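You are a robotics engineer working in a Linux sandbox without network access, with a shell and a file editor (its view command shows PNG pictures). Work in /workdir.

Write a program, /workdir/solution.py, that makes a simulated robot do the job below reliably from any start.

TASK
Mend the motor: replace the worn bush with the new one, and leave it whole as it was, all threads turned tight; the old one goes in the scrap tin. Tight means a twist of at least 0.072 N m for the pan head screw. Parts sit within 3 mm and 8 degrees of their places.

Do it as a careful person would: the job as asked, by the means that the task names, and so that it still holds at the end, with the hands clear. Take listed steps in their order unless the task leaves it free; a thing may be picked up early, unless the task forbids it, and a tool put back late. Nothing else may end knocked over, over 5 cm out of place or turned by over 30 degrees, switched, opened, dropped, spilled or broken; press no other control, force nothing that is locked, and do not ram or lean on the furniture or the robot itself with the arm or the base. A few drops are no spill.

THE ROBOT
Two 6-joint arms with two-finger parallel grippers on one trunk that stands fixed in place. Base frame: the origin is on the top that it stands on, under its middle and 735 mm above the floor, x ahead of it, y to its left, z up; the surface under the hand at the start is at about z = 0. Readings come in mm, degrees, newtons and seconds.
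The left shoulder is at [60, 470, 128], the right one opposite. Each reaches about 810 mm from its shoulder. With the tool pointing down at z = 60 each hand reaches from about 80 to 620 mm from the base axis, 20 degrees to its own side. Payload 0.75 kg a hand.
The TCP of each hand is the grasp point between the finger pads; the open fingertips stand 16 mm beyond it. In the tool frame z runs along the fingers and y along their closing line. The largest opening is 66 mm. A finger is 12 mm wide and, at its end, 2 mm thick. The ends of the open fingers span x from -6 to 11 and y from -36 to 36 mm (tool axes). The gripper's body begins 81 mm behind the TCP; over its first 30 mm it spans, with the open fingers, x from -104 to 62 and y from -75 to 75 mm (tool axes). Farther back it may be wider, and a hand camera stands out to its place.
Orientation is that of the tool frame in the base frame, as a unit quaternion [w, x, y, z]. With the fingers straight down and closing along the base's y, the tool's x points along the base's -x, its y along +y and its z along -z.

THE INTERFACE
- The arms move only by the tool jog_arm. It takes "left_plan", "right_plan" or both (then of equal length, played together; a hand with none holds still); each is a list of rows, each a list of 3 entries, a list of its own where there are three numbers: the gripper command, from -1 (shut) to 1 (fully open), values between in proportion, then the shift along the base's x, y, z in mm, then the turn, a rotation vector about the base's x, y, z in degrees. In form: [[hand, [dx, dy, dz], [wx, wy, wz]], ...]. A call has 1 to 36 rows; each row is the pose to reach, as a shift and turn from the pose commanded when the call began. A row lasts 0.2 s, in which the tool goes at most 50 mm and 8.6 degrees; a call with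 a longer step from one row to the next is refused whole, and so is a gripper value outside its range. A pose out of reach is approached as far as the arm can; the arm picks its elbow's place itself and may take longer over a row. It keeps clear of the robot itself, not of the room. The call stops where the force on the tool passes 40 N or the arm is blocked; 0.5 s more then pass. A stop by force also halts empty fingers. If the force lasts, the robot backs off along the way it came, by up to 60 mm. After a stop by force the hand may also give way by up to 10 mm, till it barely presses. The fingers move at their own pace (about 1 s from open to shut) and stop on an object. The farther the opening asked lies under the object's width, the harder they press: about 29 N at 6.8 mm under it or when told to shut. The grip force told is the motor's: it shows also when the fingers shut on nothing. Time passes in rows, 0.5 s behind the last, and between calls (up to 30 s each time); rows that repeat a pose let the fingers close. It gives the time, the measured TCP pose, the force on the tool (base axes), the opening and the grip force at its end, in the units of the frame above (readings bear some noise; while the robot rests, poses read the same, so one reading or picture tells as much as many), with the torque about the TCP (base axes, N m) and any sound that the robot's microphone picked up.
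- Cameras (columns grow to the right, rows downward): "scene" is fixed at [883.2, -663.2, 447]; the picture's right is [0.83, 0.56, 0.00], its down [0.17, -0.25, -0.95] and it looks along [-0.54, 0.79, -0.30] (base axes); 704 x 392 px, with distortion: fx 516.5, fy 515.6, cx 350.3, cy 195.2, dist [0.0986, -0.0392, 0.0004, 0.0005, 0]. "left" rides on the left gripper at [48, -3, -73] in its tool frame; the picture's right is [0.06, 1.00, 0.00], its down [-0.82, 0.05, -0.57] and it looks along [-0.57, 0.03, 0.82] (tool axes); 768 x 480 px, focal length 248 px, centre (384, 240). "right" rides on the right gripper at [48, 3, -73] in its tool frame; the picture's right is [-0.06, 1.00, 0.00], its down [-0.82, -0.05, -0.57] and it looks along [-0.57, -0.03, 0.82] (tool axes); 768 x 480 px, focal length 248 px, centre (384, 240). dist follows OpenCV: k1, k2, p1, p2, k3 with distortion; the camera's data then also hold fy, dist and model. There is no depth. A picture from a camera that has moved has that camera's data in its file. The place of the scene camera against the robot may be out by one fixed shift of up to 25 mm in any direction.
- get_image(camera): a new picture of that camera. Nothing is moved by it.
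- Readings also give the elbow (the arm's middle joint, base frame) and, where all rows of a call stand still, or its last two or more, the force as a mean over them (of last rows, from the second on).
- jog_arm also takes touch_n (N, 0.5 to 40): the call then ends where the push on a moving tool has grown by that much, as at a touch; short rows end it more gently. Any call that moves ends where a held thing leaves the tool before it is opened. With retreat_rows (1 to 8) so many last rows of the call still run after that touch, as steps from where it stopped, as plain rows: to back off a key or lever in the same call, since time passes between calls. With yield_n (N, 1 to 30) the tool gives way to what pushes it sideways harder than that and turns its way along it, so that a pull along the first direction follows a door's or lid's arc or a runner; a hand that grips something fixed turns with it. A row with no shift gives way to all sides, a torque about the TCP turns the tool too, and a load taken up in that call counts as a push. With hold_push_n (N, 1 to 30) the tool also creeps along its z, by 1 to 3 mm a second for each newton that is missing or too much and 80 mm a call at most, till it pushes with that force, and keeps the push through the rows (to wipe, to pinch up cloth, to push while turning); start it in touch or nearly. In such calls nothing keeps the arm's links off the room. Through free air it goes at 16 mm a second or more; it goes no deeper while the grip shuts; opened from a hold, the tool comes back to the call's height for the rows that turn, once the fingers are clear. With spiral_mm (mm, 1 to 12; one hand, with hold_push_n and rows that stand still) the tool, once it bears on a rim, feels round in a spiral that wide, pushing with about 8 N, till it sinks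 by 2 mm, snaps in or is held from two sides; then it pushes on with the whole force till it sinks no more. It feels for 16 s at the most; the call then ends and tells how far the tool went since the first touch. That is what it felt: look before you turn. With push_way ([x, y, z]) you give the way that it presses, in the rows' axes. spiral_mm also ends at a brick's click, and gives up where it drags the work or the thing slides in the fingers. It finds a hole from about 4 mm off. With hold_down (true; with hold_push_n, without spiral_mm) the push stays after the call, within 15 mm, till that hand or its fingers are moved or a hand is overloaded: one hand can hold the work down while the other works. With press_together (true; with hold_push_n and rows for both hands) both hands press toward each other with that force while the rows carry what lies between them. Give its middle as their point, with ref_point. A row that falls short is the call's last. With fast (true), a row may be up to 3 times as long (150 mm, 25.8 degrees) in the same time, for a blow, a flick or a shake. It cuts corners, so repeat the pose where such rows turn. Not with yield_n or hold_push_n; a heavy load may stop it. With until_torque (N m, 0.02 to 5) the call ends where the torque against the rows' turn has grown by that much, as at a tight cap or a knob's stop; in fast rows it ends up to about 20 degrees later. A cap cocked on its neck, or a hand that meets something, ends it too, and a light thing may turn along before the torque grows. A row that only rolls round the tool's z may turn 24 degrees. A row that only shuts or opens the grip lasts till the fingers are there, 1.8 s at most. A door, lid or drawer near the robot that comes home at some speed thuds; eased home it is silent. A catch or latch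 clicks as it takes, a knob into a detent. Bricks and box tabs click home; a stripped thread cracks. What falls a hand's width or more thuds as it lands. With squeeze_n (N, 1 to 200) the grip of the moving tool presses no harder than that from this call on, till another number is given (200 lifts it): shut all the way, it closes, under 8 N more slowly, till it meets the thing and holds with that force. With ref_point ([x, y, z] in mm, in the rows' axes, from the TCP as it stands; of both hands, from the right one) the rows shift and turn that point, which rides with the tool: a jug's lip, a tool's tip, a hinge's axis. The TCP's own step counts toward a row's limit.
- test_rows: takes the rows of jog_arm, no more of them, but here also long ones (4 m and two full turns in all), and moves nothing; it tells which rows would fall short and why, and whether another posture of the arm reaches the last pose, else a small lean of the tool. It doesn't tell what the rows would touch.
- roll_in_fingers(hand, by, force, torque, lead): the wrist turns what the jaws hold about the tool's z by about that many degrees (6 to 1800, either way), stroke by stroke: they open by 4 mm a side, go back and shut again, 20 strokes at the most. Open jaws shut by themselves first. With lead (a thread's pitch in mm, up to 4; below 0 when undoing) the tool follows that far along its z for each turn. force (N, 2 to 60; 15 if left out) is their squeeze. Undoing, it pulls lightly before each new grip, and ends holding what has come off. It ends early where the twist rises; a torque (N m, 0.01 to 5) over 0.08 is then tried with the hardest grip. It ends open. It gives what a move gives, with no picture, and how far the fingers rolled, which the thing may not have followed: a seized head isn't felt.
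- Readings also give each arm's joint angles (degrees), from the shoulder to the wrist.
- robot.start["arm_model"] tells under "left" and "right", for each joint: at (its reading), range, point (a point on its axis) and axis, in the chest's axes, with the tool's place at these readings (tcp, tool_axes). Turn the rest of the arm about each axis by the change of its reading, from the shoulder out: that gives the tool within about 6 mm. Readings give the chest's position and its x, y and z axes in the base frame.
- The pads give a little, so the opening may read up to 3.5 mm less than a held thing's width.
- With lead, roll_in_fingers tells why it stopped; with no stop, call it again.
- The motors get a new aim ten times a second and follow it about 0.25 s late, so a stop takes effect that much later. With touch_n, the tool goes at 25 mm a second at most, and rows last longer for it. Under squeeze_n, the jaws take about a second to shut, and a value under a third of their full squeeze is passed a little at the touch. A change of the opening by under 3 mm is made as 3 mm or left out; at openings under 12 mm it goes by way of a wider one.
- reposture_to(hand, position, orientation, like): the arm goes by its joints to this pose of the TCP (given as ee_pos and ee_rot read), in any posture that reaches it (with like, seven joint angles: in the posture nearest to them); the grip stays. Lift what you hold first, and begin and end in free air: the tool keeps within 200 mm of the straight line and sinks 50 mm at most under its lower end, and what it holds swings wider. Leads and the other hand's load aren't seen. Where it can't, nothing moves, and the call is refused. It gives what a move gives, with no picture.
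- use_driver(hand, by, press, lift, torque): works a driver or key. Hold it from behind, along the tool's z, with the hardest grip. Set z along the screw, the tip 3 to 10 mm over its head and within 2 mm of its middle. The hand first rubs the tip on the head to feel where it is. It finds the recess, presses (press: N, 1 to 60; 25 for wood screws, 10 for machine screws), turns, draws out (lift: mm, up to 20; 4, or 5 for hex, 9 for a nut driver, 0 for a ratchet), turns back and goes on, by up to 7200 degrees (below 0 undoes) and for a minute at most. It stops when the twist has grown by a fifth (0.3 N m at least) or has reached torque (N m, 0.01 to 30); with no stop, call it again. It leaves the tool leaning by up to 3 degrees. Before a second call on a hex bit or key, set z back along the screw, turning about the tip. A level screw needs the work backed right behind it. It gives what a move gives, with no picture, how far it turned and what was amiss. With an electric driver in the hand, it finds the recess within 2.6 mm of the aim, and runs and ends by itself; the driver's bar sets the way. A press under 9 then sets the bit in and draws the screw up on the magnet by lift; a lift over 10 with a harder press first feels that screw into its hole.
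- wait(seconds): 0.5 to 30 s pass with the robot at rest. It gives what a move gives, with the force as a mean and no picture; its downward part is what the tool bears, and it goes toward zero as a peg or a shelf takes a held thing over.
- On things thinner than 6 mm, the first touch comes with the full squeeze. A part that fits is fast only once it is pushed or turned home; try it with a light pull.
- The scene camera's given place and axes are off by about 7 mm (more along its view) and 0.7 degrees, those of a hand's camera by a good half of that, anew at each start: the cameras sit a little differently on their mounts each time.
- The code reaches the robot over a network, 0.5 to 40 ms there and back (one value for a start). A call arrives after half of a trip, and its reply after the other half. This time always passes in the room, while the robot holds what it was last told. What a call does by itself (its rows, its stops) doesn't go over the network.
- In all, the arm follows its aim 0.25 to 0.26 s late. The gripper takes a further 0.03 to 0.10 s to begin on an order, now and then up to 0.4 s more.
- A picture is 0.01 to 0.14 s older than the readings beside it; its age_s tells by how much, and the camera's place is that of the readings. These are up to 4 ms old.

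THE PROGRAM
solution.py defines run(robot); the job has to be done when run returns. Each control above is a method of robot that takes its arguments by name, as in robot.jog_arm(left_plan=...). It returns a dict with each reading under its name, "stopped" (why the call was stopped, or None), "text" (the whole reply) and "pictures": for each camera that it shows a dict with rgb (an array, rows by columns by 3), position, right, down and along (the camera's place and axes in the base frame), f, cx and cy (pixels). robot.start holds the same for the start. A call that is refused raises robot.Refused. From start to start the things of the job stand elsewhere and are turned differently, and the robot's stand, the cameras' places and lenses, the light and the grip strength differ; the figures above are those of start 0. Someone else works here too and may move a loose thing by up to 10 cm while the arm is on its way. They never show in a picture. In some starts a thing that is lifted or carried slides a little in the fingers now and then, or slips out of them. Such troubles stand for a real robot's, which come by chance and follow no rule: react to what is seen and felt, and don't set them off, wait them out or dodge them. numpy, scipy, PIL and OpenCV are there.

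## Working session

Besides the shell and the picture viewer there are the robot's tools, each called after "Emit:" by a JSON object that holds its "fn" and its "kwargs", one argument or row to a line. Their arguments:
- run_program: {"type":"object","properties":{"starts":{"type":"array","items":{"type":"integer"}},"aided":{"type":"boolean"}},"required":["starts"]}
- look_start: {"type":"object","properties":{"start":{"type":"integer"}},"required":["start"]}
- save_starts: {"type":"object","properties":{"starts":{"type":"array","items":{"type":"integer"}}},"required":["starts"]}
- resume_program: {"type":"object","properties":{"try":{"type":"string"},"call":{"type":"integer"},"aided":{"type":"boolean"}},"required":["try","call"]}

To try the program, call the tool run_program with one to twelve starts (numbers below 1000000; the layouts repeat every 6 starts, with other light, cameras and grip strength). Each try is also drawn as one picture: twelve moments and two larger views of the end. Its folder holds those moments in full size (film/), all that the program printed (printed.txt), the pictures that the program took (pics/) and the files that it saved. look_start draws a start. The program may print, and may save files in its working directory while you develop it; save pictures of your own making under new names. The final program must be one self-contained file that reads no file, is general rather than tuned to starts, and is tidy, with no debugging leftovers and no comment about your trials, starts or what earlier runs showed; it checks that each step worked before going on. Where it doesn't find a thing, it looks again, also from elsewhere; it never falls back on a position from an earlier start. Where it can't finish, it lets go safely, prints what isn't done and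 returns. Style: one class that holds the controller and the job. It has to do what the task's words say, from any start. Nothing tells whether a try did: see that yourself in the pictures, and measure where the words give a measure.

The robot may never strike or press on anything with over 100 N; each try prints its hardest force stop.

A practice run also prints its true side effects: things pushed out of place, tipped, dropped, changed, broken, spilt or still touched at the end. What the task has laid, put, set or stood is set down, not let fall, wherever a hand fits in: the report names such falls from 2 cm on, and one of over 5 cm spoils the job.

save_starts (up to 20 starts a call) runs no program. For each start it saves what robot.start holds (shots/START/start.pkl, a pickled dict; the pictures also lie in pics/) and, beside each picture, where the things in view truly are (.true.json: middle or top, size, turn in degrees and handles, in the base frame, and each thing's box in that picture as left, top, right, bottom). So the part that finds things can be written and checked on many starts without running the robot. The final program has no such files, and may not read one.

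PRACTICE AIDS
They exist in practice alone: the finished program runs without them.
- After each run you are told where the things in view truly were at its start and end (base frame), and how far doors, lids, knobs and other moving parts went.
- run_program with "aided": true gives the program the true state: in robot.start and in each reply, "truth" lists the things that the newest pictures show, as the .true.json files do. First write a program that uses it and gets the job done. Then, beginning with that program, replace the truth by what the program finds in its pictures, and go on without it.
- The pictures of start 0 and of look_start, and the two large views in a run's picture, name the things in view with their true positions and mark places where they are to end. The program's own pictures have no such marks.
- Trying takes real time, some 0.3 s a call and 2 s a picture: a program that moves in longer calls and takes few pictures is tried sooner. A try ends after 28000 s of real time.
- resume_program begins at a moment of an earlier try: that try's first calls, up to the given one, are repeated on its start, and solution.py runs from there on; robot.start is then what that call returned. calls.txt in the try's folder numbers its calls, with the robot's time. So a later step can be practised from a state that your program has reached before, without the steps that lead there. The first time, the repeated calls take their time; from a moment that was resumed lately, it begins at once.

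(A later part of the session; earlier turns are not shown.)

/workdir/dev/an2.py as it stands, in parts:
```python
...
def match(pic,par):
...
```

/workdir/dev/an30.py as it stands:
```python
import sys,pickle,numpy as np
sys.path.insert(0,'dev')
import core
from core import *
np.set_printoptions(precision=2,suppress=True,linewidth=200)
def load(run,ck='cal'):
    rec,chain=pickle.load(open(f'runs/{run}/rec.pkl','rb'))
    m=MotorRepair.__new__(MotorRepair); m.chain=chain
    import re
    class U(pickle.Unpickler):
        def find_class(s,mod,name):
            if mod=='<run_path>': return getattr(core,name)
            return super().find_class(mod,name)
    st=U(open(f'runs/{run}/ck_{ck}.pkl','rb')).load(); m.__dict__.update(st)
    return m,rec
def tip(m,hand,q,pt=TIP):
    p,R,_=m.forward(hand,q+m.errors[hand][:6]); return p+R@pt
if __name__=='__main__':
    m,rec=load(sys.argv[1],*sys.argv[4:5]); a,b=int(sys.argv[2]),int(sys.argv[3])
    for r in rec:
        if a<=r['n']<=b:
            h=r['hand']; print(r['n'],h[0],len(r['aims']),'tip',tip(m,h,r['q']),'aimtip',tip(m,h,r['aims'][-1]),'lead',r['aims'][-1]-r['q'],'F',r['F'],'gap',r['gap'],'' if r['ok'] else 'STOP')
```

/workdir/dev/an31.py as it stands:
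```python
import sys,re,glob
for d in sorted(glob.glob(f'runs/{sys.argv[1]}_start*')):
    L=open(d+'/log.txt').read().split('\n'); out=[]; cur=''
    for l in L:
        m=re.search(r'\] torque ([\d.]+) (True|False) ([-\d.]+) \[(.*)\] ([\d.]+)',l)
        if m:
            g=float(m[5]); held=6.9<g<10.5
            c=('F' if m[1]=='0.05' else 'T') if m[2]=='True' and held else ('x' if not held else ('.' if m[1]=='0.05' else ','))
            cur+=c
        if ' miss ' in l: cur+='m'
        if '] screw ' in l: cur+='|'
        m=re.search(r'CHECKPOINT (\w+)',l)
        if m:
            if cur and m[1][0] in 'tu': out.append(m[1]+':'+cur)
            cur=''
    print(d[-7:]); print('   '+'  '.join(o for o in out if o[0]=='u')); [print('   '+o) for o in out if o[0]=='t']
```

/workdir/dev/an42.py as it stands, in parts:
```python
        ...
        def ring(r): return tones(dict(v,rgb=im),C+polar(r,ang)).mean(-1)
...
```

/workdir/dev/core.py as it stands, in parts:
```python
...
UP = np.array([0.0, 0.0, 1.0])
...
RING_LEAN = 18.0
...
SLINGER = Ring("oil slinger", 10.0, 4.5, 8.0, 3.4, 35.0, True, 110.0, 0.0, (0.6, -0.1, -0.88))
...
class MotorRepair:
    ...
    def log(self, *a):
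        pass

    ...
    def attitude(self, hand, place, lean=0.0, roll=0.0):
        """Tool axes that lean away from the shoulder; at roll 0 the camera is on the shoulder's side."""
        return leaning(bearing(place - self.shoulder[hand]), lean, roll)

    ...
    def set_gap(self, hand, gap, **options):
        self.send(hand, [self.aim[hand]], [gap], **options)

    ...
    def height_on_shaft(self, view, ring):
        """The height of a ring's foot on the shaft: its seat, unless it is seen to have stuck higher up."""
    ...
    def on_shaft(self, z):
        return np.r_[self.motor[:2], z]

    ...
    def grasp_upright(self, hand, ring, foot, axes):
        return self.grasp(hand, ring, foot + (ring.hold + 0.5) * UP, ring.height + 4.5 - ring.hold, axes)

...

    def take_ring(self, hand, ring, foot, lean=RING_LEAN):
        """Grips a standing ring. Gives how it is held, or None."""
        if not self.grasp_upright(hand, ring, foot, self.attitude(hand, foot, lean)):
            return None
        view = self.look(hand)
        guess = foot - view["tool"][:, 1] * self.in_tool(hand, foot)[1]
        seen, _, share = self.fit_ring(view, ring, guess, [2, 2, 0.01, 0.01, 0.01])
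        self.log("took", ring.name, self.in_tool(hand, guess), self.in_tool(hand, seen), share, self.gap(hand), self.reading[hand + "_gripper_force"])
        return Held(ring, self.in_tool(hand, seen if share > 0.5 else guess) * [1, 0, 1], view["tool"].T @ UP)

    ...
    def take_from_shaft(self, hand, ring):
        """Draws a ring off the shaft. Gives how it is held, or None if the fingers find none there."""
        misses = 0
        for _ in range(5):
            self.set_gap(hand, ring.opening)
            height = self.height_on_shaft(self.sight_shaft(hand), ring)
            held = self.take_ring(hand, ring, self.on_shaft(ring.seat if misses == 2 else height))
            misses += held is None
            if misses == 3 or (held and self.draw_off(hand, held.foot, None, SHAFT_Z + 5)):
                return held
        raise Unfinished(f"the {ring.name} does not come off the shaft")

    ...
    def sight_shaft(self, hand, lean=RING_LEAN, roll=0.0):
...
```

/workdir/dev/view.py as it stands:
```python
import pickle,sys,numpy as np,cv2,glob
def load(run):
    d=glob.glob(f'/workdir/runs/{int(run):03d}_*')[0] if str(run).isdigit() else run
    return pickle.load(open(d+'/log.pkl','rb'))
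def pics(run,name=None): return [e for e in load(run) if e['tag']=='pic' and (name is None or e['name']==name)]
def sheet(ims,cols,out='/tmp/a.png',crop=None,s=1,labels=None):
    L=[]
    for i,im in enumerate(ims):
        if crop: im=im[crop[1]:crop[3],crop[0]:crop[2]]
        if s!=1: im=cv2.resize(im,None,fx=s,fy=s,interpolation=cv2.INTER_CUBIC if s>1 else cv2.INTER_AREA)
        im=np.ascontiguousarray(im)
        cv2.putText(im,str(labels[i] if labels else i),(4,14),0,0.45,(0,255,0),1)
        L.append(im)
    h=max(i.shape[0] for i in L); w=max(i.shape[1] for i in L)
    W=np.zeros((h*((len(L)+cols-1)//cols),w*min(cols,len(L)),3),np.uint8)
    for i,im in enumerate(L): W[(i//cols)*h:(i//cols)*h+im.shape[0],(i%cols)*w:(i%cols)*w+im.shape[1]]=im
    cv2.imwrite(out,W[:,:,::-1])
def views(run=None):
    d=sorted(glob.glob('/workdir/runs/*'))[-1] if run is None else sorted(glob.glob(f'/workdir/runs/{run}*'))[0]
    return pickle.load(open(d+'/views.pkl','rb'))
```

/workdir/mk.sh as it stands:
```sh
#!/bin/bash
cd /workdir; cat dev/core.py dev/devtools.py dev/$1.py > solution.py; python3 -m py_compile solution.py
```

```bash
cd /workdir; for s in runs/067_*; do echo -n "${s: -3}: "; grep -E "^.{0,14}(GRASP|SLIPPED|VERDICT|Unfinished|AGAIN|STUCK|on shaft|REFUSED|SEAT |cap lift|HEARD)|Traceback" $s/log.txt | grep -v "HEARD  snap" | sed -E 's/^\[[0-9]+ [0-9]+s\] //; s/SEAT (True|False).*/SEAT \1/; s/cap lift \[ *[-0-9.]+ +[-0-9.]+ +([-0-9.]+) *\] \[.*, (.*)\]/L\1\/\2/; s/ +/ /g' | cut -c1-60 | tr '\n' ';'; echo; done; grep -h "\] standing" runs/067_*/log.txt | sed 's/.*standing//' | tr -d '[]' | awk '{for(i=1;i<=4;i++) print ($i+$(i+4))/2}' | sort -n | head -12 | tr '\n' ' '; echo; grep -h "\] stray" runs/067_*/log.txt | awk '{print $4}' | sort -n | tail -8 | tr '\n' '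 '; grep -h "TRUTH" runs/067_*/log.txt | grep -c "new bush', \[4[23][0-9].0, -[45][0-9].0, 90.0\]"
```

```text
156: L15.76/-2.7;HEARD pop pop;VERDICT [-0.75 -0.75 -1. 0. ];SEAT True;L17.1/-3.5;VERDICT [-0.75 5.27 3.58 -0.37];VERDICT [-0.25 -0.5 -1. 0. ];SEAT True;L17.19/-2.0;VERDICT [ 8.33 0.72 -1.08 -0.37];VERDICT [ 0. 0.5 -0.5 0.25];SEAT True;
157: L15.84/-2.5;GRASP MISSED oil slinger 26.5;HEARD pop pop;SLIPPED worn bush [337.33 54.92 55.38] 9.7;VERDICT [3.75 3.75 3.75 0. ];VERDICT [0.25 2.75 0. 3. ];VERDICT [ 0.25 -0. 0. 0.25];SEAT True;L18.03/-3.6;VERDICT [-1.06 -1.14 -0.98 1.03];SEAT True;L14.57/-2.7;VERDICT [-1.25 -0.76 -0.56 -0.82];SEAT True;
158: L16.61/-3.0;HEARD pop pop;VERDICT [-0.25 -0.75 -1. -0.25];SEAT True;L13.98/-2.0;VERDICT [-0.5 -0.5 -0.75 -0.25];SEAT True;L19.82/-1.9;VERDICT [-0.5 -0.75 -1.25 -0.25];SEAT True;
159: L16.37/-3.3;GRASP MISSED oil slinger 25.5;HEARD pop pop;SLIPPED bush retainer [ 397.09 -259.81 102.56] 22.5;AGAIN bush retainer;HEARD thud thud;SLIPPED bush retainer [ 396.2 -261.27 183.56] 22.2;SLIPPED cap's boss [ 506.1 -316.56 160.16] 24.6;VERDICT [ 0.25 -0.14 -0.35 0.46];SEAT True;L15.71/-3.3;VERDICT [ 0.25 0. -0.5 0.75];SEAT True;L15.34/-2.5;VERDICT [-0.75 -0.03 -0.25 0.23];SEAT True;
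160: L18.96/-2.9;GRASP MISSED oil slinger 27.4;GRASP MISSED oil slinger 27.7;HEARD pop pop;VERDICT [-0.5 -0.5 -0.5 -0.25];SEAT True;L7.46/-14.1;L16.18/-2.4;VERDICT [-1.05 -0.92 -1.22 -0.76];SEAT True;L18.1/-2.9;VERDICT [ 0.5 -0.5 -0.5 -0.5];SEAT True;
161: L15.31/-3.0;HEARD pop pop;VERDICT [-0.25 -0.5 -0.75 0.5 ];SEAT True;L15.2/-3.0;VERDICT [-0.5 0. -0.75 0. ];SEAT True;L12.16/-3.2;VERDICT [-0.75 -1. -1.25 -0.75];SEAT True;
162: L15.73/-2.4;GRASP MISSED oil slinger 26.0;HEARD pop pop;SLIPPED worn bush [432.76 -47.2 148.04] 9.4;GRASP MISSED felt ring 0.0;VERDICT [ 4.75 -0.5 -1.5 5.75];VERDICT [ 3.5 -0.78 -1.1 0. ];VERDICT [-0.75 -0.75 -1.25 -0.25];SEAT True;L15.37/-2.2;HEARD thud thud;SLIPPED cap's boss [ 497.55 -321.09 147.95] 25.1;VERDICT [-0.5 -0.25 -0.75 0. ];SEAT True;L16.52/-3.0;VERDICT [ 0. -0.25 -0.75 0.5 ];SEAT True;
163: L14.98/-2.5;HEARD pop pop;VERDICT [-0.25 -0.5 -0.75 0. ];SEAT True;L13.99/-2.1;VERDICT [-2. -1.39 -1.57 -1.31];VERDICT [-0.9 -0.95 -1.13 -0.97];SEAT True;L19.88/-3.0;VERDICT [-0.25 -0.5 -0.75 -0.25];SEAT True;
164: L14.47/-3.6;HEARD pop pop;HEARD thud thud;SLIPPED bush retainer [ 393.56 -263.08 94.53] 21.8;SLIPPED worn bush [340.32 43.98 73.77] 8.9;VERDICT [-0.75 -0.25 -1.25 0.5 ];SEAT True;L19.26/-2.8;VERDICT [-0.75 0.01 -1.54 -0.45];SEAT True;L17.89/-3.1;VERDICT [-0.5 -0.5 -1. 0.75];SEAT True;
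165: L16.95/-3.2;HEARD pop pop;VERDICT [-0.5 -0.5 -0.75 0. ];SEAT True;L17.04/-3.3;VERDICT [ 0. 0. -0.5 0.25];SEAT True;L18.56/-2.4;VERDICT [ 0.25 -0.5 -0.75 0. ];SEAT False;L17.55/-2.1;VERDICT [3.25 0. 3.25 0.5 ];VERDICT [-0.25 0. -0.5 0.25];SEAT True;
166: L15.91/-2.6;HEARD pop pop;VERDICT [-0.25 0.25 -0.5 0.5 ];SEAT True;L20.99/-3.0;VERDICT [-0.75 -0.5 -1. -0.25];SEAT True;L15.17/-2.8;VERDICT [-0.75 0.5 -1. -0.75];SEAT True;
167: L16.93/-2.3;HEARD pop pop;GRASP MISSED felt ring 0.0;VERDICT [ 0. -0.25 -0.5 0.25];SEAT True;L18.49/-2.3;VERDICT [-0.25 4.5 3.75 0. ];VERDICT [-0.5 -0.88 -1. -0.5 ];SEAT True;L19.03/-3.0;VERDICT [ 0.75 -0.75 -0.5 0.25];SEAT True;
0.52 0.545 0.585 0.74 0.74 0.76 0.77 0.77 0.77 0.775 0.775 0.785 
0.14 0.15 0.16 0.16 0.16 0.16 0.18 0.6 48
```

```bash
cd /workdir && python3 dev/an31.py 067 2>&1 | grep -E "tart| t" | cut -c1-110 | paste - - - - - | sed 's/  */ /g'; for s in runs/067_*; do grep -A1 "CHECKPOINT on3" $s/log.txt | tail -1 | sed -E "s/.*TRUTH//; s/[(')]//g; s/\.0//g" | cut -c1-200; done
```

```text
tart156	 t225:||FF|TT	 t45:||FF|TT	 t315:|mm|FF|mxxTT	 t135:|mmm|FxF|TT
tart157	 t225:||FF|,TT	 t45:|mm|FxxxxxF|TT	 t315:||FF|TT	 t135:|mm|FF|TT
tart158	 t225:|m|FF|TT	 t45:|mmm|FF|T,,,,T,TT	 t315:|m|FF|,TT	 t135:||FF|TT
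tart159	 t225:|mm|FF|,,T,TT	 t45:|mm||FF|,,,,,,,TT	 t315:|mm|Fxmxxxmm|F|TxxxxmxmxxT	 t135:|mm|mFF|TT
tart160	 t225:||FF|TT	 t45:|mm|FF|TT	 t315:|mmm|mm|m|mFF|TT	 t135:|mmm||FxF|TT
tart161	 t225:|m|FF|TT	 t45:|mmmmm||FF|TT	 t315:|mm||FF|xmTT	 t135:|mmmmm|FF|TT
tart162	 t225:|m|FF|TmT	 t45:|mmm||FF|TT	 t315:|mmm||.FF|TmT	 t135:|mm||FF|TmT
tart163	 t225:|mmm||xmFF|,TT	 t45:||FF|xT,,,T,,T,	 t315:|mmm|FF|Txxxmm|xmm|,Tmm|T	 t135:|mm||FF|TT
tart164	 t225:|mm||FF|TT	 t45:||FF|TT	 t315:|mmmm|FF|mm|Tmm|T	 t135:|m|FF|TmT
tart165	 t225:||FF|,,TT	 t45:|mmm||F.FF|,T,,,TT	 t315:|mmm||FF|Txm,xxxxTxmx	 t135:|m|FF|TT
tart166	 t225:||FF|TT	 t45:||FF|T,,,,,T,,T	 t315:|mmmmm||FF|TT	 t135:|mmmmm||FF|xTT
tart167	 t225:|mmm|FF|TT	 t45:|m|FF|TxT	 t315:|mm|FF|TT	 t135:|m|FF|mTT
 [new bush, [430, -49, 90], 0, elt ring, [430, -49, 104], 0,  slinger, [430, -49, 114], 0, retainer, [429, -49, 95], 0, er motor, [414, -49, 87], 0]
 [new bush, [428, -49, 90], 0, elt ring, [429, -50, 104], 0,  slinger, [428, -49, 114], 0, retainer, [428, -49, 95], 0, orn bush, [390, 251, 26], 0, er motor, [413, -50, 87], 0]
 [new bush, [429, -49, 90], 0, elt ring, [429, -50, 104], 0,  slinger, [428, -49, 114], 0, retainer, [429, -49, 95], 0, orn bush, [391, 249, 26], 0, er motor, [414, -49, 87], 0]
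 [new bush, [430, -49, 90], 0, elt ring, [431, -49, 104], 0,  slinger, [430, -49, 114], 0, retainer, [430, -49, 95], 0, er motor, [415, -49, 87], 0]
 [new bush, [429, -49, 90], 0, elt ring, [429, -49, 104], 0,  slinger, [429, -49, 114], 0, retainer, [429, -49, 95], 0, orn bush, [391, 250, 26], 0, er motor, [414, -50, 87], 0]
 [new bush, [428, -50, 90], 0, elt ring, [429, -50, 104], 0,  slinger, [428, -49, 114], 0, retainer, [428, -50, 95], 0, orn bush, [390, 251, 26], 0, er motor, [413, -50, 87], 0]
 [new bush, [428, -49, 90], 0, elt ring, [428, -49, 104], 0,  slinger, [428, -49, 114], 0, retainer, [428, -49, 95], 0, er motor, [413, -50, 87], 0]
 [new bush, [429, -49, 90], 0, elt ring, [429, -49, 104], 0,  slinger, [429, -49, 114], 0, retainer, [429, -49, 95], 0, orn bush, [392, 250, 26], 0, er motor, [414, -49, 87], 0]
 [new bush, [430, -49, 90], 0, elt ring, [430, -49, 104], 0,  slinger, [430, -49, 114], 0, retainer, [429, -49, 95], 0, orn bush, [392, 248, 26], 0, er motor, [414, -49, 87], 0]
 [new bush, [429, -50, 90], 0, elt ring, [429, -50, 104], 0,  slinger, [428, -49, 114], 0, retainer, [429, -49, 95], 0, orn bush, [391, 252, 26], 0, er motor, [414, -50, 87], 0]
 [new bush, [429, -49, 90], 0, elt ring, [429, -49, 104], 0,  slinger, [429, -49, 114], 0, retainer, [429, -50, 95], 0, er motor, [414, -50, 87], 0]
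 [new bush, [429, -50, 90], 0, elt ring, [429, -49, 104], 0,  slinger, [429, -50, 114], 0, retainer, [429, -49, 95], 0, orn bush, [389, 250, 26], 0, er motor, [414, -50, 87], 0]
```

```bash
cd /workdir && for s in 157 159 160 162; do echo == $s; awk '/CHECKPOINT capoff/{f=1} /CHECKPOINT off0/{f=0} f' runs/067_start$s/log.txt | grep -E "settled|SETTLED|GRASP|took|posts" | cut -c1-130 | head -14; done; for s in 162 167; do echo == $s; grep -B5 -A8 "GRASP MISSED felt" runs/067_start$s/log.txt | cut -c1-130; done; grep -B9 -A22 "SEAT False" runs/067_start165/log.txt | grep -E "standing|SEAT|cap moved|stray|pressing|working"| cut -c1-200
```

```text
== 157
[528 1011s] posts 3 [0.28 0.44 0.09] [ 0.06 -0.08 -0.11  0.04  0.06  0.04]
[530 1014s] settled 0 [ 0.11  1.67  2.08 -0.1   0.04  0.19]
[531 1014s] settled 0 [ 0.06  0.93 -0.07  0.02 -0.04  0.13]
[533 1018s] GRASP MISSED oil slinger 26.5
[539 1022s] posts 3 [ 0.   -0.05  0.06] [ 0.04 -0.13 -0.11  0.07  0.07  0.07]
[541 1025s] settled 0 [ 1.18 -0.06  0.71 -0.09 -0.07  0.09]
[542 1026s] settled 0 [-0.03 -0.06  0.67  0.17  0.03 -0.27]
[545 1029s] took oil slinger [ 3.7  -0.   18.32] [ 2.24  0.05 18.79] 0.89 18.9 4.8
== 159
[499 996s] posts 3 [ 0.52  0.2  -0.16] [ 0.08 -0.09 -0.03 -0.03 -0.05  0.13]
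[501 998s] settled 0 [ 0.15 -0.34  1.19 -0.02  0.    0.06]
[502 999s] settled 0 [ 0.02 -0.41  0.76 -0.01  0.    0.04]
[503 1005s] GRASP MISSED oil slinger 25.5
[509 1010s] posts 3 [-0.04  0.25  0.03] [ 0.06 -0.06 -0.02 -0.04 -0.04  0.1 ]
[511 1012s] settled 0 [-0.12  0.13  1.05  0.13  0.11  0.01]
[515 1016s] settled 3 [ 0.45 -0.25  0.55  0.33  0.13  0.05]
[518 1019s] took oil slinger [ 3.59  0.   19.6 ] [ 2.17 -0.08 20.06] 0.82 19.5 2.9
== 160
[486 970s] posts 3 [-0.54  0.22  0.07] [-0.01 -0.03 -0.03  0.04  0.04 -0.01]
[488 972s] settled 0 [ 0.3  -0.12  0.93  0.16  0.04 -0.  ]
[489 973s] settled 0 [-0.24  0.63  0.76 -0.09 -0.14  0.01]
[490 975s] GRASP MISSED oil slinger 27.4
[496 980s] posts 3 [-0.    0.32  0.07] [ 0.03 -0.08  0.   -0.04 -0.03  0.12]
[498 983s] settled 0 [ 0.43  0.23  2.12  0.25 -0.06  0.09]
[499 984s] settled 0 [ 0.07 -0.04  0.62 -0.06 -0.18  0.02]
[500 986s] GRASP MISSED oil slinger 27.7
[506 990s] posts 3 [ 0.06 -0.09 -0.05] [ 0.   -0.06 -0.03  0.03  0.02  0.03]
[508 993s] settled 0 [-1.05  0.62  2.51  0.26  0.    0.06]
[511 996s] settled 2 [ 0.49  0.01 -0.66  0.33 -0.39 -0.04]
[514 998s] took oil slinger [ 4.77  0.   20.68] [ 3.6  -0.07 21.05] 0.93 19.1 1.7
== 162
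[524 1014s] posts 3 [-0.89  0.82  0.74] [-0.04  0.01 -0.02 -0.02  0.06  0.01]
[526 1016s] settled 0 [ 0.96 -1.74  0.47 -0.24 -0.05 -0.08]
[527 1018s] settled 0 [ 0.29 -0.01 -0.53 -0.04  0.02 -0.15]
[528 1023s] GRASP MISSED oil slinger 26.0
[534 1028s] posts 3 [-0.07 -0.15  0.08] [-0.04  0.03 -0.04  0.06  0.07 -0.09]
[536 1030s] settled 0 [ 0.7  -0.65  0.33 -0.15 -0.35 -0.21]
[537 1032s] settled 0 [-0.02  0.37  0.15  0.16 -0.24 -0.1 ]
[540 1035s] took oil slinger [ 3.33  0.   18.46] [ 2.62 -0.17 18.69] 0.87 19.1 3.6
== 162
[739 1284s] view 57 right tip [ 374.28 -330.64   73.53] gap 66.0
[739 1284s] ring felt ring [ 374.56 -329.75   12.  ] 0.65 0.98 [0.01 0.23] -0.42 1.0
[739 1284s] fallen felt ring 0.72 [ 374.51 -329.78   12.  ] [0. 0. 1.]
[741 1286s] settled 0 [ 0.86 -0.9   0.77  0.28 -0.32 -0.38]
[742 1288s] settled 0 [-0.1  -0.23  0.45  0.21 -0.14 -0.22]
[743 1290s] GRASP MISSED felt ring 0.0
[749 1296s] view 58 right tip [ 375.91 -329.51   75.71] gap 66.0
[749 1296s] fallen felt ring 0.0
[753 1299s] view 59 right tip [ 374.88 -328.78  196.41] gap 66.0
[753 1299s] ring felt ring [ 336.41 -418.01   12.  ] 0.51 0.71 [-0.04  0.19] -0.36 0.96
[753 1299s] fallen felt ring 0.0
[757 1304s] view 60 right tip [ 335.51 -419.82   74.79] gap 66.0
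[757 1304s] ring felt ring [ 337.21 -418.34   12.  ] 0.61 1.0 [0.01 0.23] -0.37 1.0
[757 1304s] fallen felt ring 0.69 [ 336.78 -418.49   12.  ] [0. 0. 1.]
== 167
[675 1221s] view 51 right tip [ 369.77 -329.84   71.7 ] gap 65.6
[675 1221s] ring felt ring [ 372.24 -328.83   12.  ] 0.67 0.98 [0.01 0.2 ] -0.52 1.0
[675 1221s] fallen felt ring 0.74 [ 372.21 -328.67   12.  ] [0. 0. 1.]
[677 1224s] settled 0 [ 0.27 -0.04  0.79  0.21  0.07 -0.27]
[681 1228s] settled 3 [ 0.37  0.81  0.59  0.17 -0.14 -0.15]
[682 1230s] GRASP MISSED felt ring 0.0
[688 1235s] view 52 right tip [ 375.18 -327.79   79.19] gap 65.9
[688 1235s] fallen felt ring 0.0
[692 1239s] view 53 right tip [ 371.04 -327.8   198.49] gap 65.9
[692 1239s] ring felt ring [ 334.75 -240.68   12.  ] 0.6 0.93 [-0.    0.22] -0.27 0.96
[692 1239s] fallen felt ring 0.72 [ 335.26 -240.96   12.  ] [0. 0. 1.]
[696 1243s] view 54 right tip [ 335.13 -241.28   69.7 ] gap 65.9
[696 1243s] ring felt ring [ 334.36 -239.55   12.  ] 0.63 0.98 [-0.   0.2] -0.36 1.0
[696 1243s] fallen felt ring 0.68 [ 333.88 -239.41   12.  ] [0. 0. 1.]
[1352 2130s] working [1.38 2.07 4.4 ] [-7.1, -6.1, 8.3]
[1353 2131s] working [1.05 1.92 4.26] [-4.3, -2.6, 7.9]
[1354 2132s] working [-0.05  1.7   1.  ] [0.4, -0.6, 5.3]
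[1355 2132s] working [-0.12  1.64  0.63] [3.5, 4.8, 3.3]
[1363 2139s] cap moved [0.48 0.9  0.2 ] [ 0.19 -0.38  1.97] 42
[1368 2142s] cap moved [-0.19 -0.03 -0.23] [-0.09  0.03  1.89] 40
[1368 2142s] standing [0.54 0.76 0.87 0.89] [0.55 1.01 0.9  0.98] 0.58
[1368 2142s] SEAT False ([([430.0, -49.0, 104.0], 0)], [(118.0, 56), (115.0, 0), (115.0, 0), (115.0, 0)])
[1374 2146s] cap moved [ 0.06  0.03 -0.19] [ 0.02 -0.36  1.99] 43
[1379 2150s] cap moved [-0.17  0.08 -0.41] [-0.08 -0.18  1.92] 42
[1379 2150s] standing [0.58 0.92 0.85 1.01] [0.46 0.9  0.85 0.84] 0.58
[1383 2158s] cap moved [0.14 0.45 0.49] [-0.01  0.16  1.86] 31
[1416 2218s] cap moved [-0.76  0.06 -0.53] [-0.41  0.03  1.16] 27
[1443 2270s] cap moved [ 0.24 -0.24  0.13] [0.33 0.2  1.3 ] 24
[1469 2320s] cap moved [ 0.02 -0.59 -0.17] [ 0.07 -0.34  3.23] 43
[1474 2324s] cap moved [-0.06 -0.38 -0.38] [-0.15 -0.06  3.22] 44
[1474 2324s] standing [0.6  0.83 0.84 0.98] [0.57 0.98 0.97 0.99] 0.58
```

```bash
cd /workdir && python3 - <<'E'
p='dev/core.py'; s=open(p).read()
def rep(a,b):
    global s
    assert s.count(a)==1,(s.count(a),a)
    s=s.replace(a,b)
rep('''    def take_ring(self, hand, ring, foot, lean=RING_LEAN):
        """Grips a standing ring. Gives how it is held, or None."""
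        if not self.grasp_upright(hand, ring, foot, self.attitude(hand, foot, lean)):''','''    def take_ring(self, hand, ring, foot, lean=RING_LEAN, higher=0.0):
        """Grips a standing ring. Gives how it is held, or None."""
        if not self.grasp_upright(hand, ring, foot + higher * UP, self.attitude(hand, foot, lean)):''')
rep('''        """Draws a ring off the shaft. Gives how it is held, or None if the fingers find none there."""
        misses = 0
        for _ in range(5):
            self.set_gap(hand, ring.opening)
            height = self.height_on_shaft(self.sight_shaft(hand), ring)
            held = self.take_ring(hand, ring, self.on_shaft(ring.seat if misses == 2 else height))
            misses += held is None
            if misses == 3 or''','''        """Draws a ring off the shaft. Gives how it is held, or None if the fingers find none there.
        The slinger lies on the wider retainer, so it is gripped a little higher, and higher still after a miss."""
        misses = 0
        for _ in range(6):
            self.set_gap(hand, ring.opening)
            height = self.height_on_shaft(self.sight_shaft(hand), ring)
            foot = self.on_shaft(height if misses < 2 else ring.seat)
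            held = self.take_ring(hand, ring, foot, higher=0.7 * (1 + misses) * (ring is SLINGER))
            misses += held is None
            if misses == 4 or''')
open(p,'w').write(s)
E
python3 - <<'E'
import glob,re,numpy as np
for f in sorted(glob.glob('/workdir/runs/0[56][0-9]_*/log.txt')):
    last={}
    for l in open(f):
        m=re.match(r'\[(\d+) \d+s\] ring ([a-z ]+) \[([-\d. ]+)\] ([\d.]+) ([\d.]+)',l)
        if 'SLIPPED' in l or 'LOST' in l: last={}
        if 'set down' in l:
            for k in list(last):
                if k in l: last.pop(k)
        if m and float(m[4])>0.45 and float(m[5])>0.8:
            p=np.array(m[3].split(),float)
            if m[2] in last and np.linalg.norm(p-last[m[2]])>25: print(f[14:26],m[1],m[2],last[m[2]][:2].round(),p[:2].round(),(p-last[m[2]])[:2].round(),np.linalg.norm(p-last[m[2]]).round())
            last[m[2]]=p
E
cat dev/an34.py | head -30
```

```text
056_start22/ 626 worn bush [334.  37.] [391.  36.] [57. -1.] 57.0
056_start4/l 625 worn bush [337.  40.] [386.  94.] [48. 54.] 73.0
057_start106 600 worn bush [335.  40.] [332. 128.] [-3. 88.] 88.0
057_start25/ 700 bush retainer [ 388. -256.] [ 372. -339.] [-16. -83.] 85.0
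057_start8/l 650 new bush [339.  49.] [413.  56.] [74.  7.] 74.0
059_start116 646 new bush [339.  47.] [387.  23.] [ 47. -23.] 53.0
063_start105 732 new bush [479. 113.] [430. 154.] [-49.  42.] 64.0
063_start105 736 new bush [430. 154.] [486. 106.] [ 56. -49.] 74.0
064_start127 602 worn bush [339.  52.] [480. 109.] [141.  57.] 152.0
064_start127 610 worn bush [480. 109.] [326. 134.] [-154.   26.] 156.0
066_start148 588 worn bush [334.  43.] [396.  49.] [62.  6.] 62.0
067_start162 757 felt ring [ 375. -330.] [ 337. -418.] [-37. -89.] 96.0
067_start167 692 felt ring [ 372. -329.] [ 335. -241.] [-37.  88.] 96.0
import sys,time; sys.path.insert(0,'dev')
from view import *
from core import *
import an30,core
np.set_printoptions(precision=2,suppress=True,linewidth=200)
def setup(run,ck):
    V=[dict(v,rgb=v['rgb'].astype(np.float32)) for v in pickle.load(open(f'runs/{run}/views.pkl','rb'))]; m,_=an30.load(run,ck)
    names={q.name:q for q in (SLINGER,FELT,RETAINER,WORN_BUSH,NEW_BUSH,BOSS,SCREW_HEAD)}
    m.places={names[k]:v for k,v in m.places.items()}
    if getattr(m,'parked_cap',None) is not None and BOSS not in m.places: m.places[BOSS]=np.r_[m.parked_cap[:2],12]
    if not hasattr(m,'wood'):
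        m.wood={}
        for h in HANDS:
            c=[u for u in V if u['hand']==h and (u['tcp'][2]<150)][0]
            m.wood[h]=np.median(hue(tones(c,np.r_[c['tcp'][:2],12]+level_grid(15,3))),(0,1))
    m.log=lambda *a: None if str(a[0]).startswith('  ') else print('   ',*[round(float(x),2) if isinstance(x,(float,np.floating)) else x for x in a])
    return m,V
if __name__=='__main__':
    m,V=setup('059_start113','off0')
    for k in range(33,39):
        v=V[k]; t=time.time(); print(k,m.find_ring(v,RETAINER,*((np.array([375.,-270,12]),25) if k in(33,35) else (np.r_[v['tcp'][:2],12],150))),round(time.time()-t,1))
    m,V=setup('057_start105','way'); print(m.wood,m.places)
    v=V[31]; f=m.find_cap(v,53,m.places[BOSS]); print(m.survey_cap(v,*f[:2]))
    v=V[34]; t=time.time(); print(m.find_screw(v,np.r_[v['tcp'][:2],12],130),time.time()-t)
```

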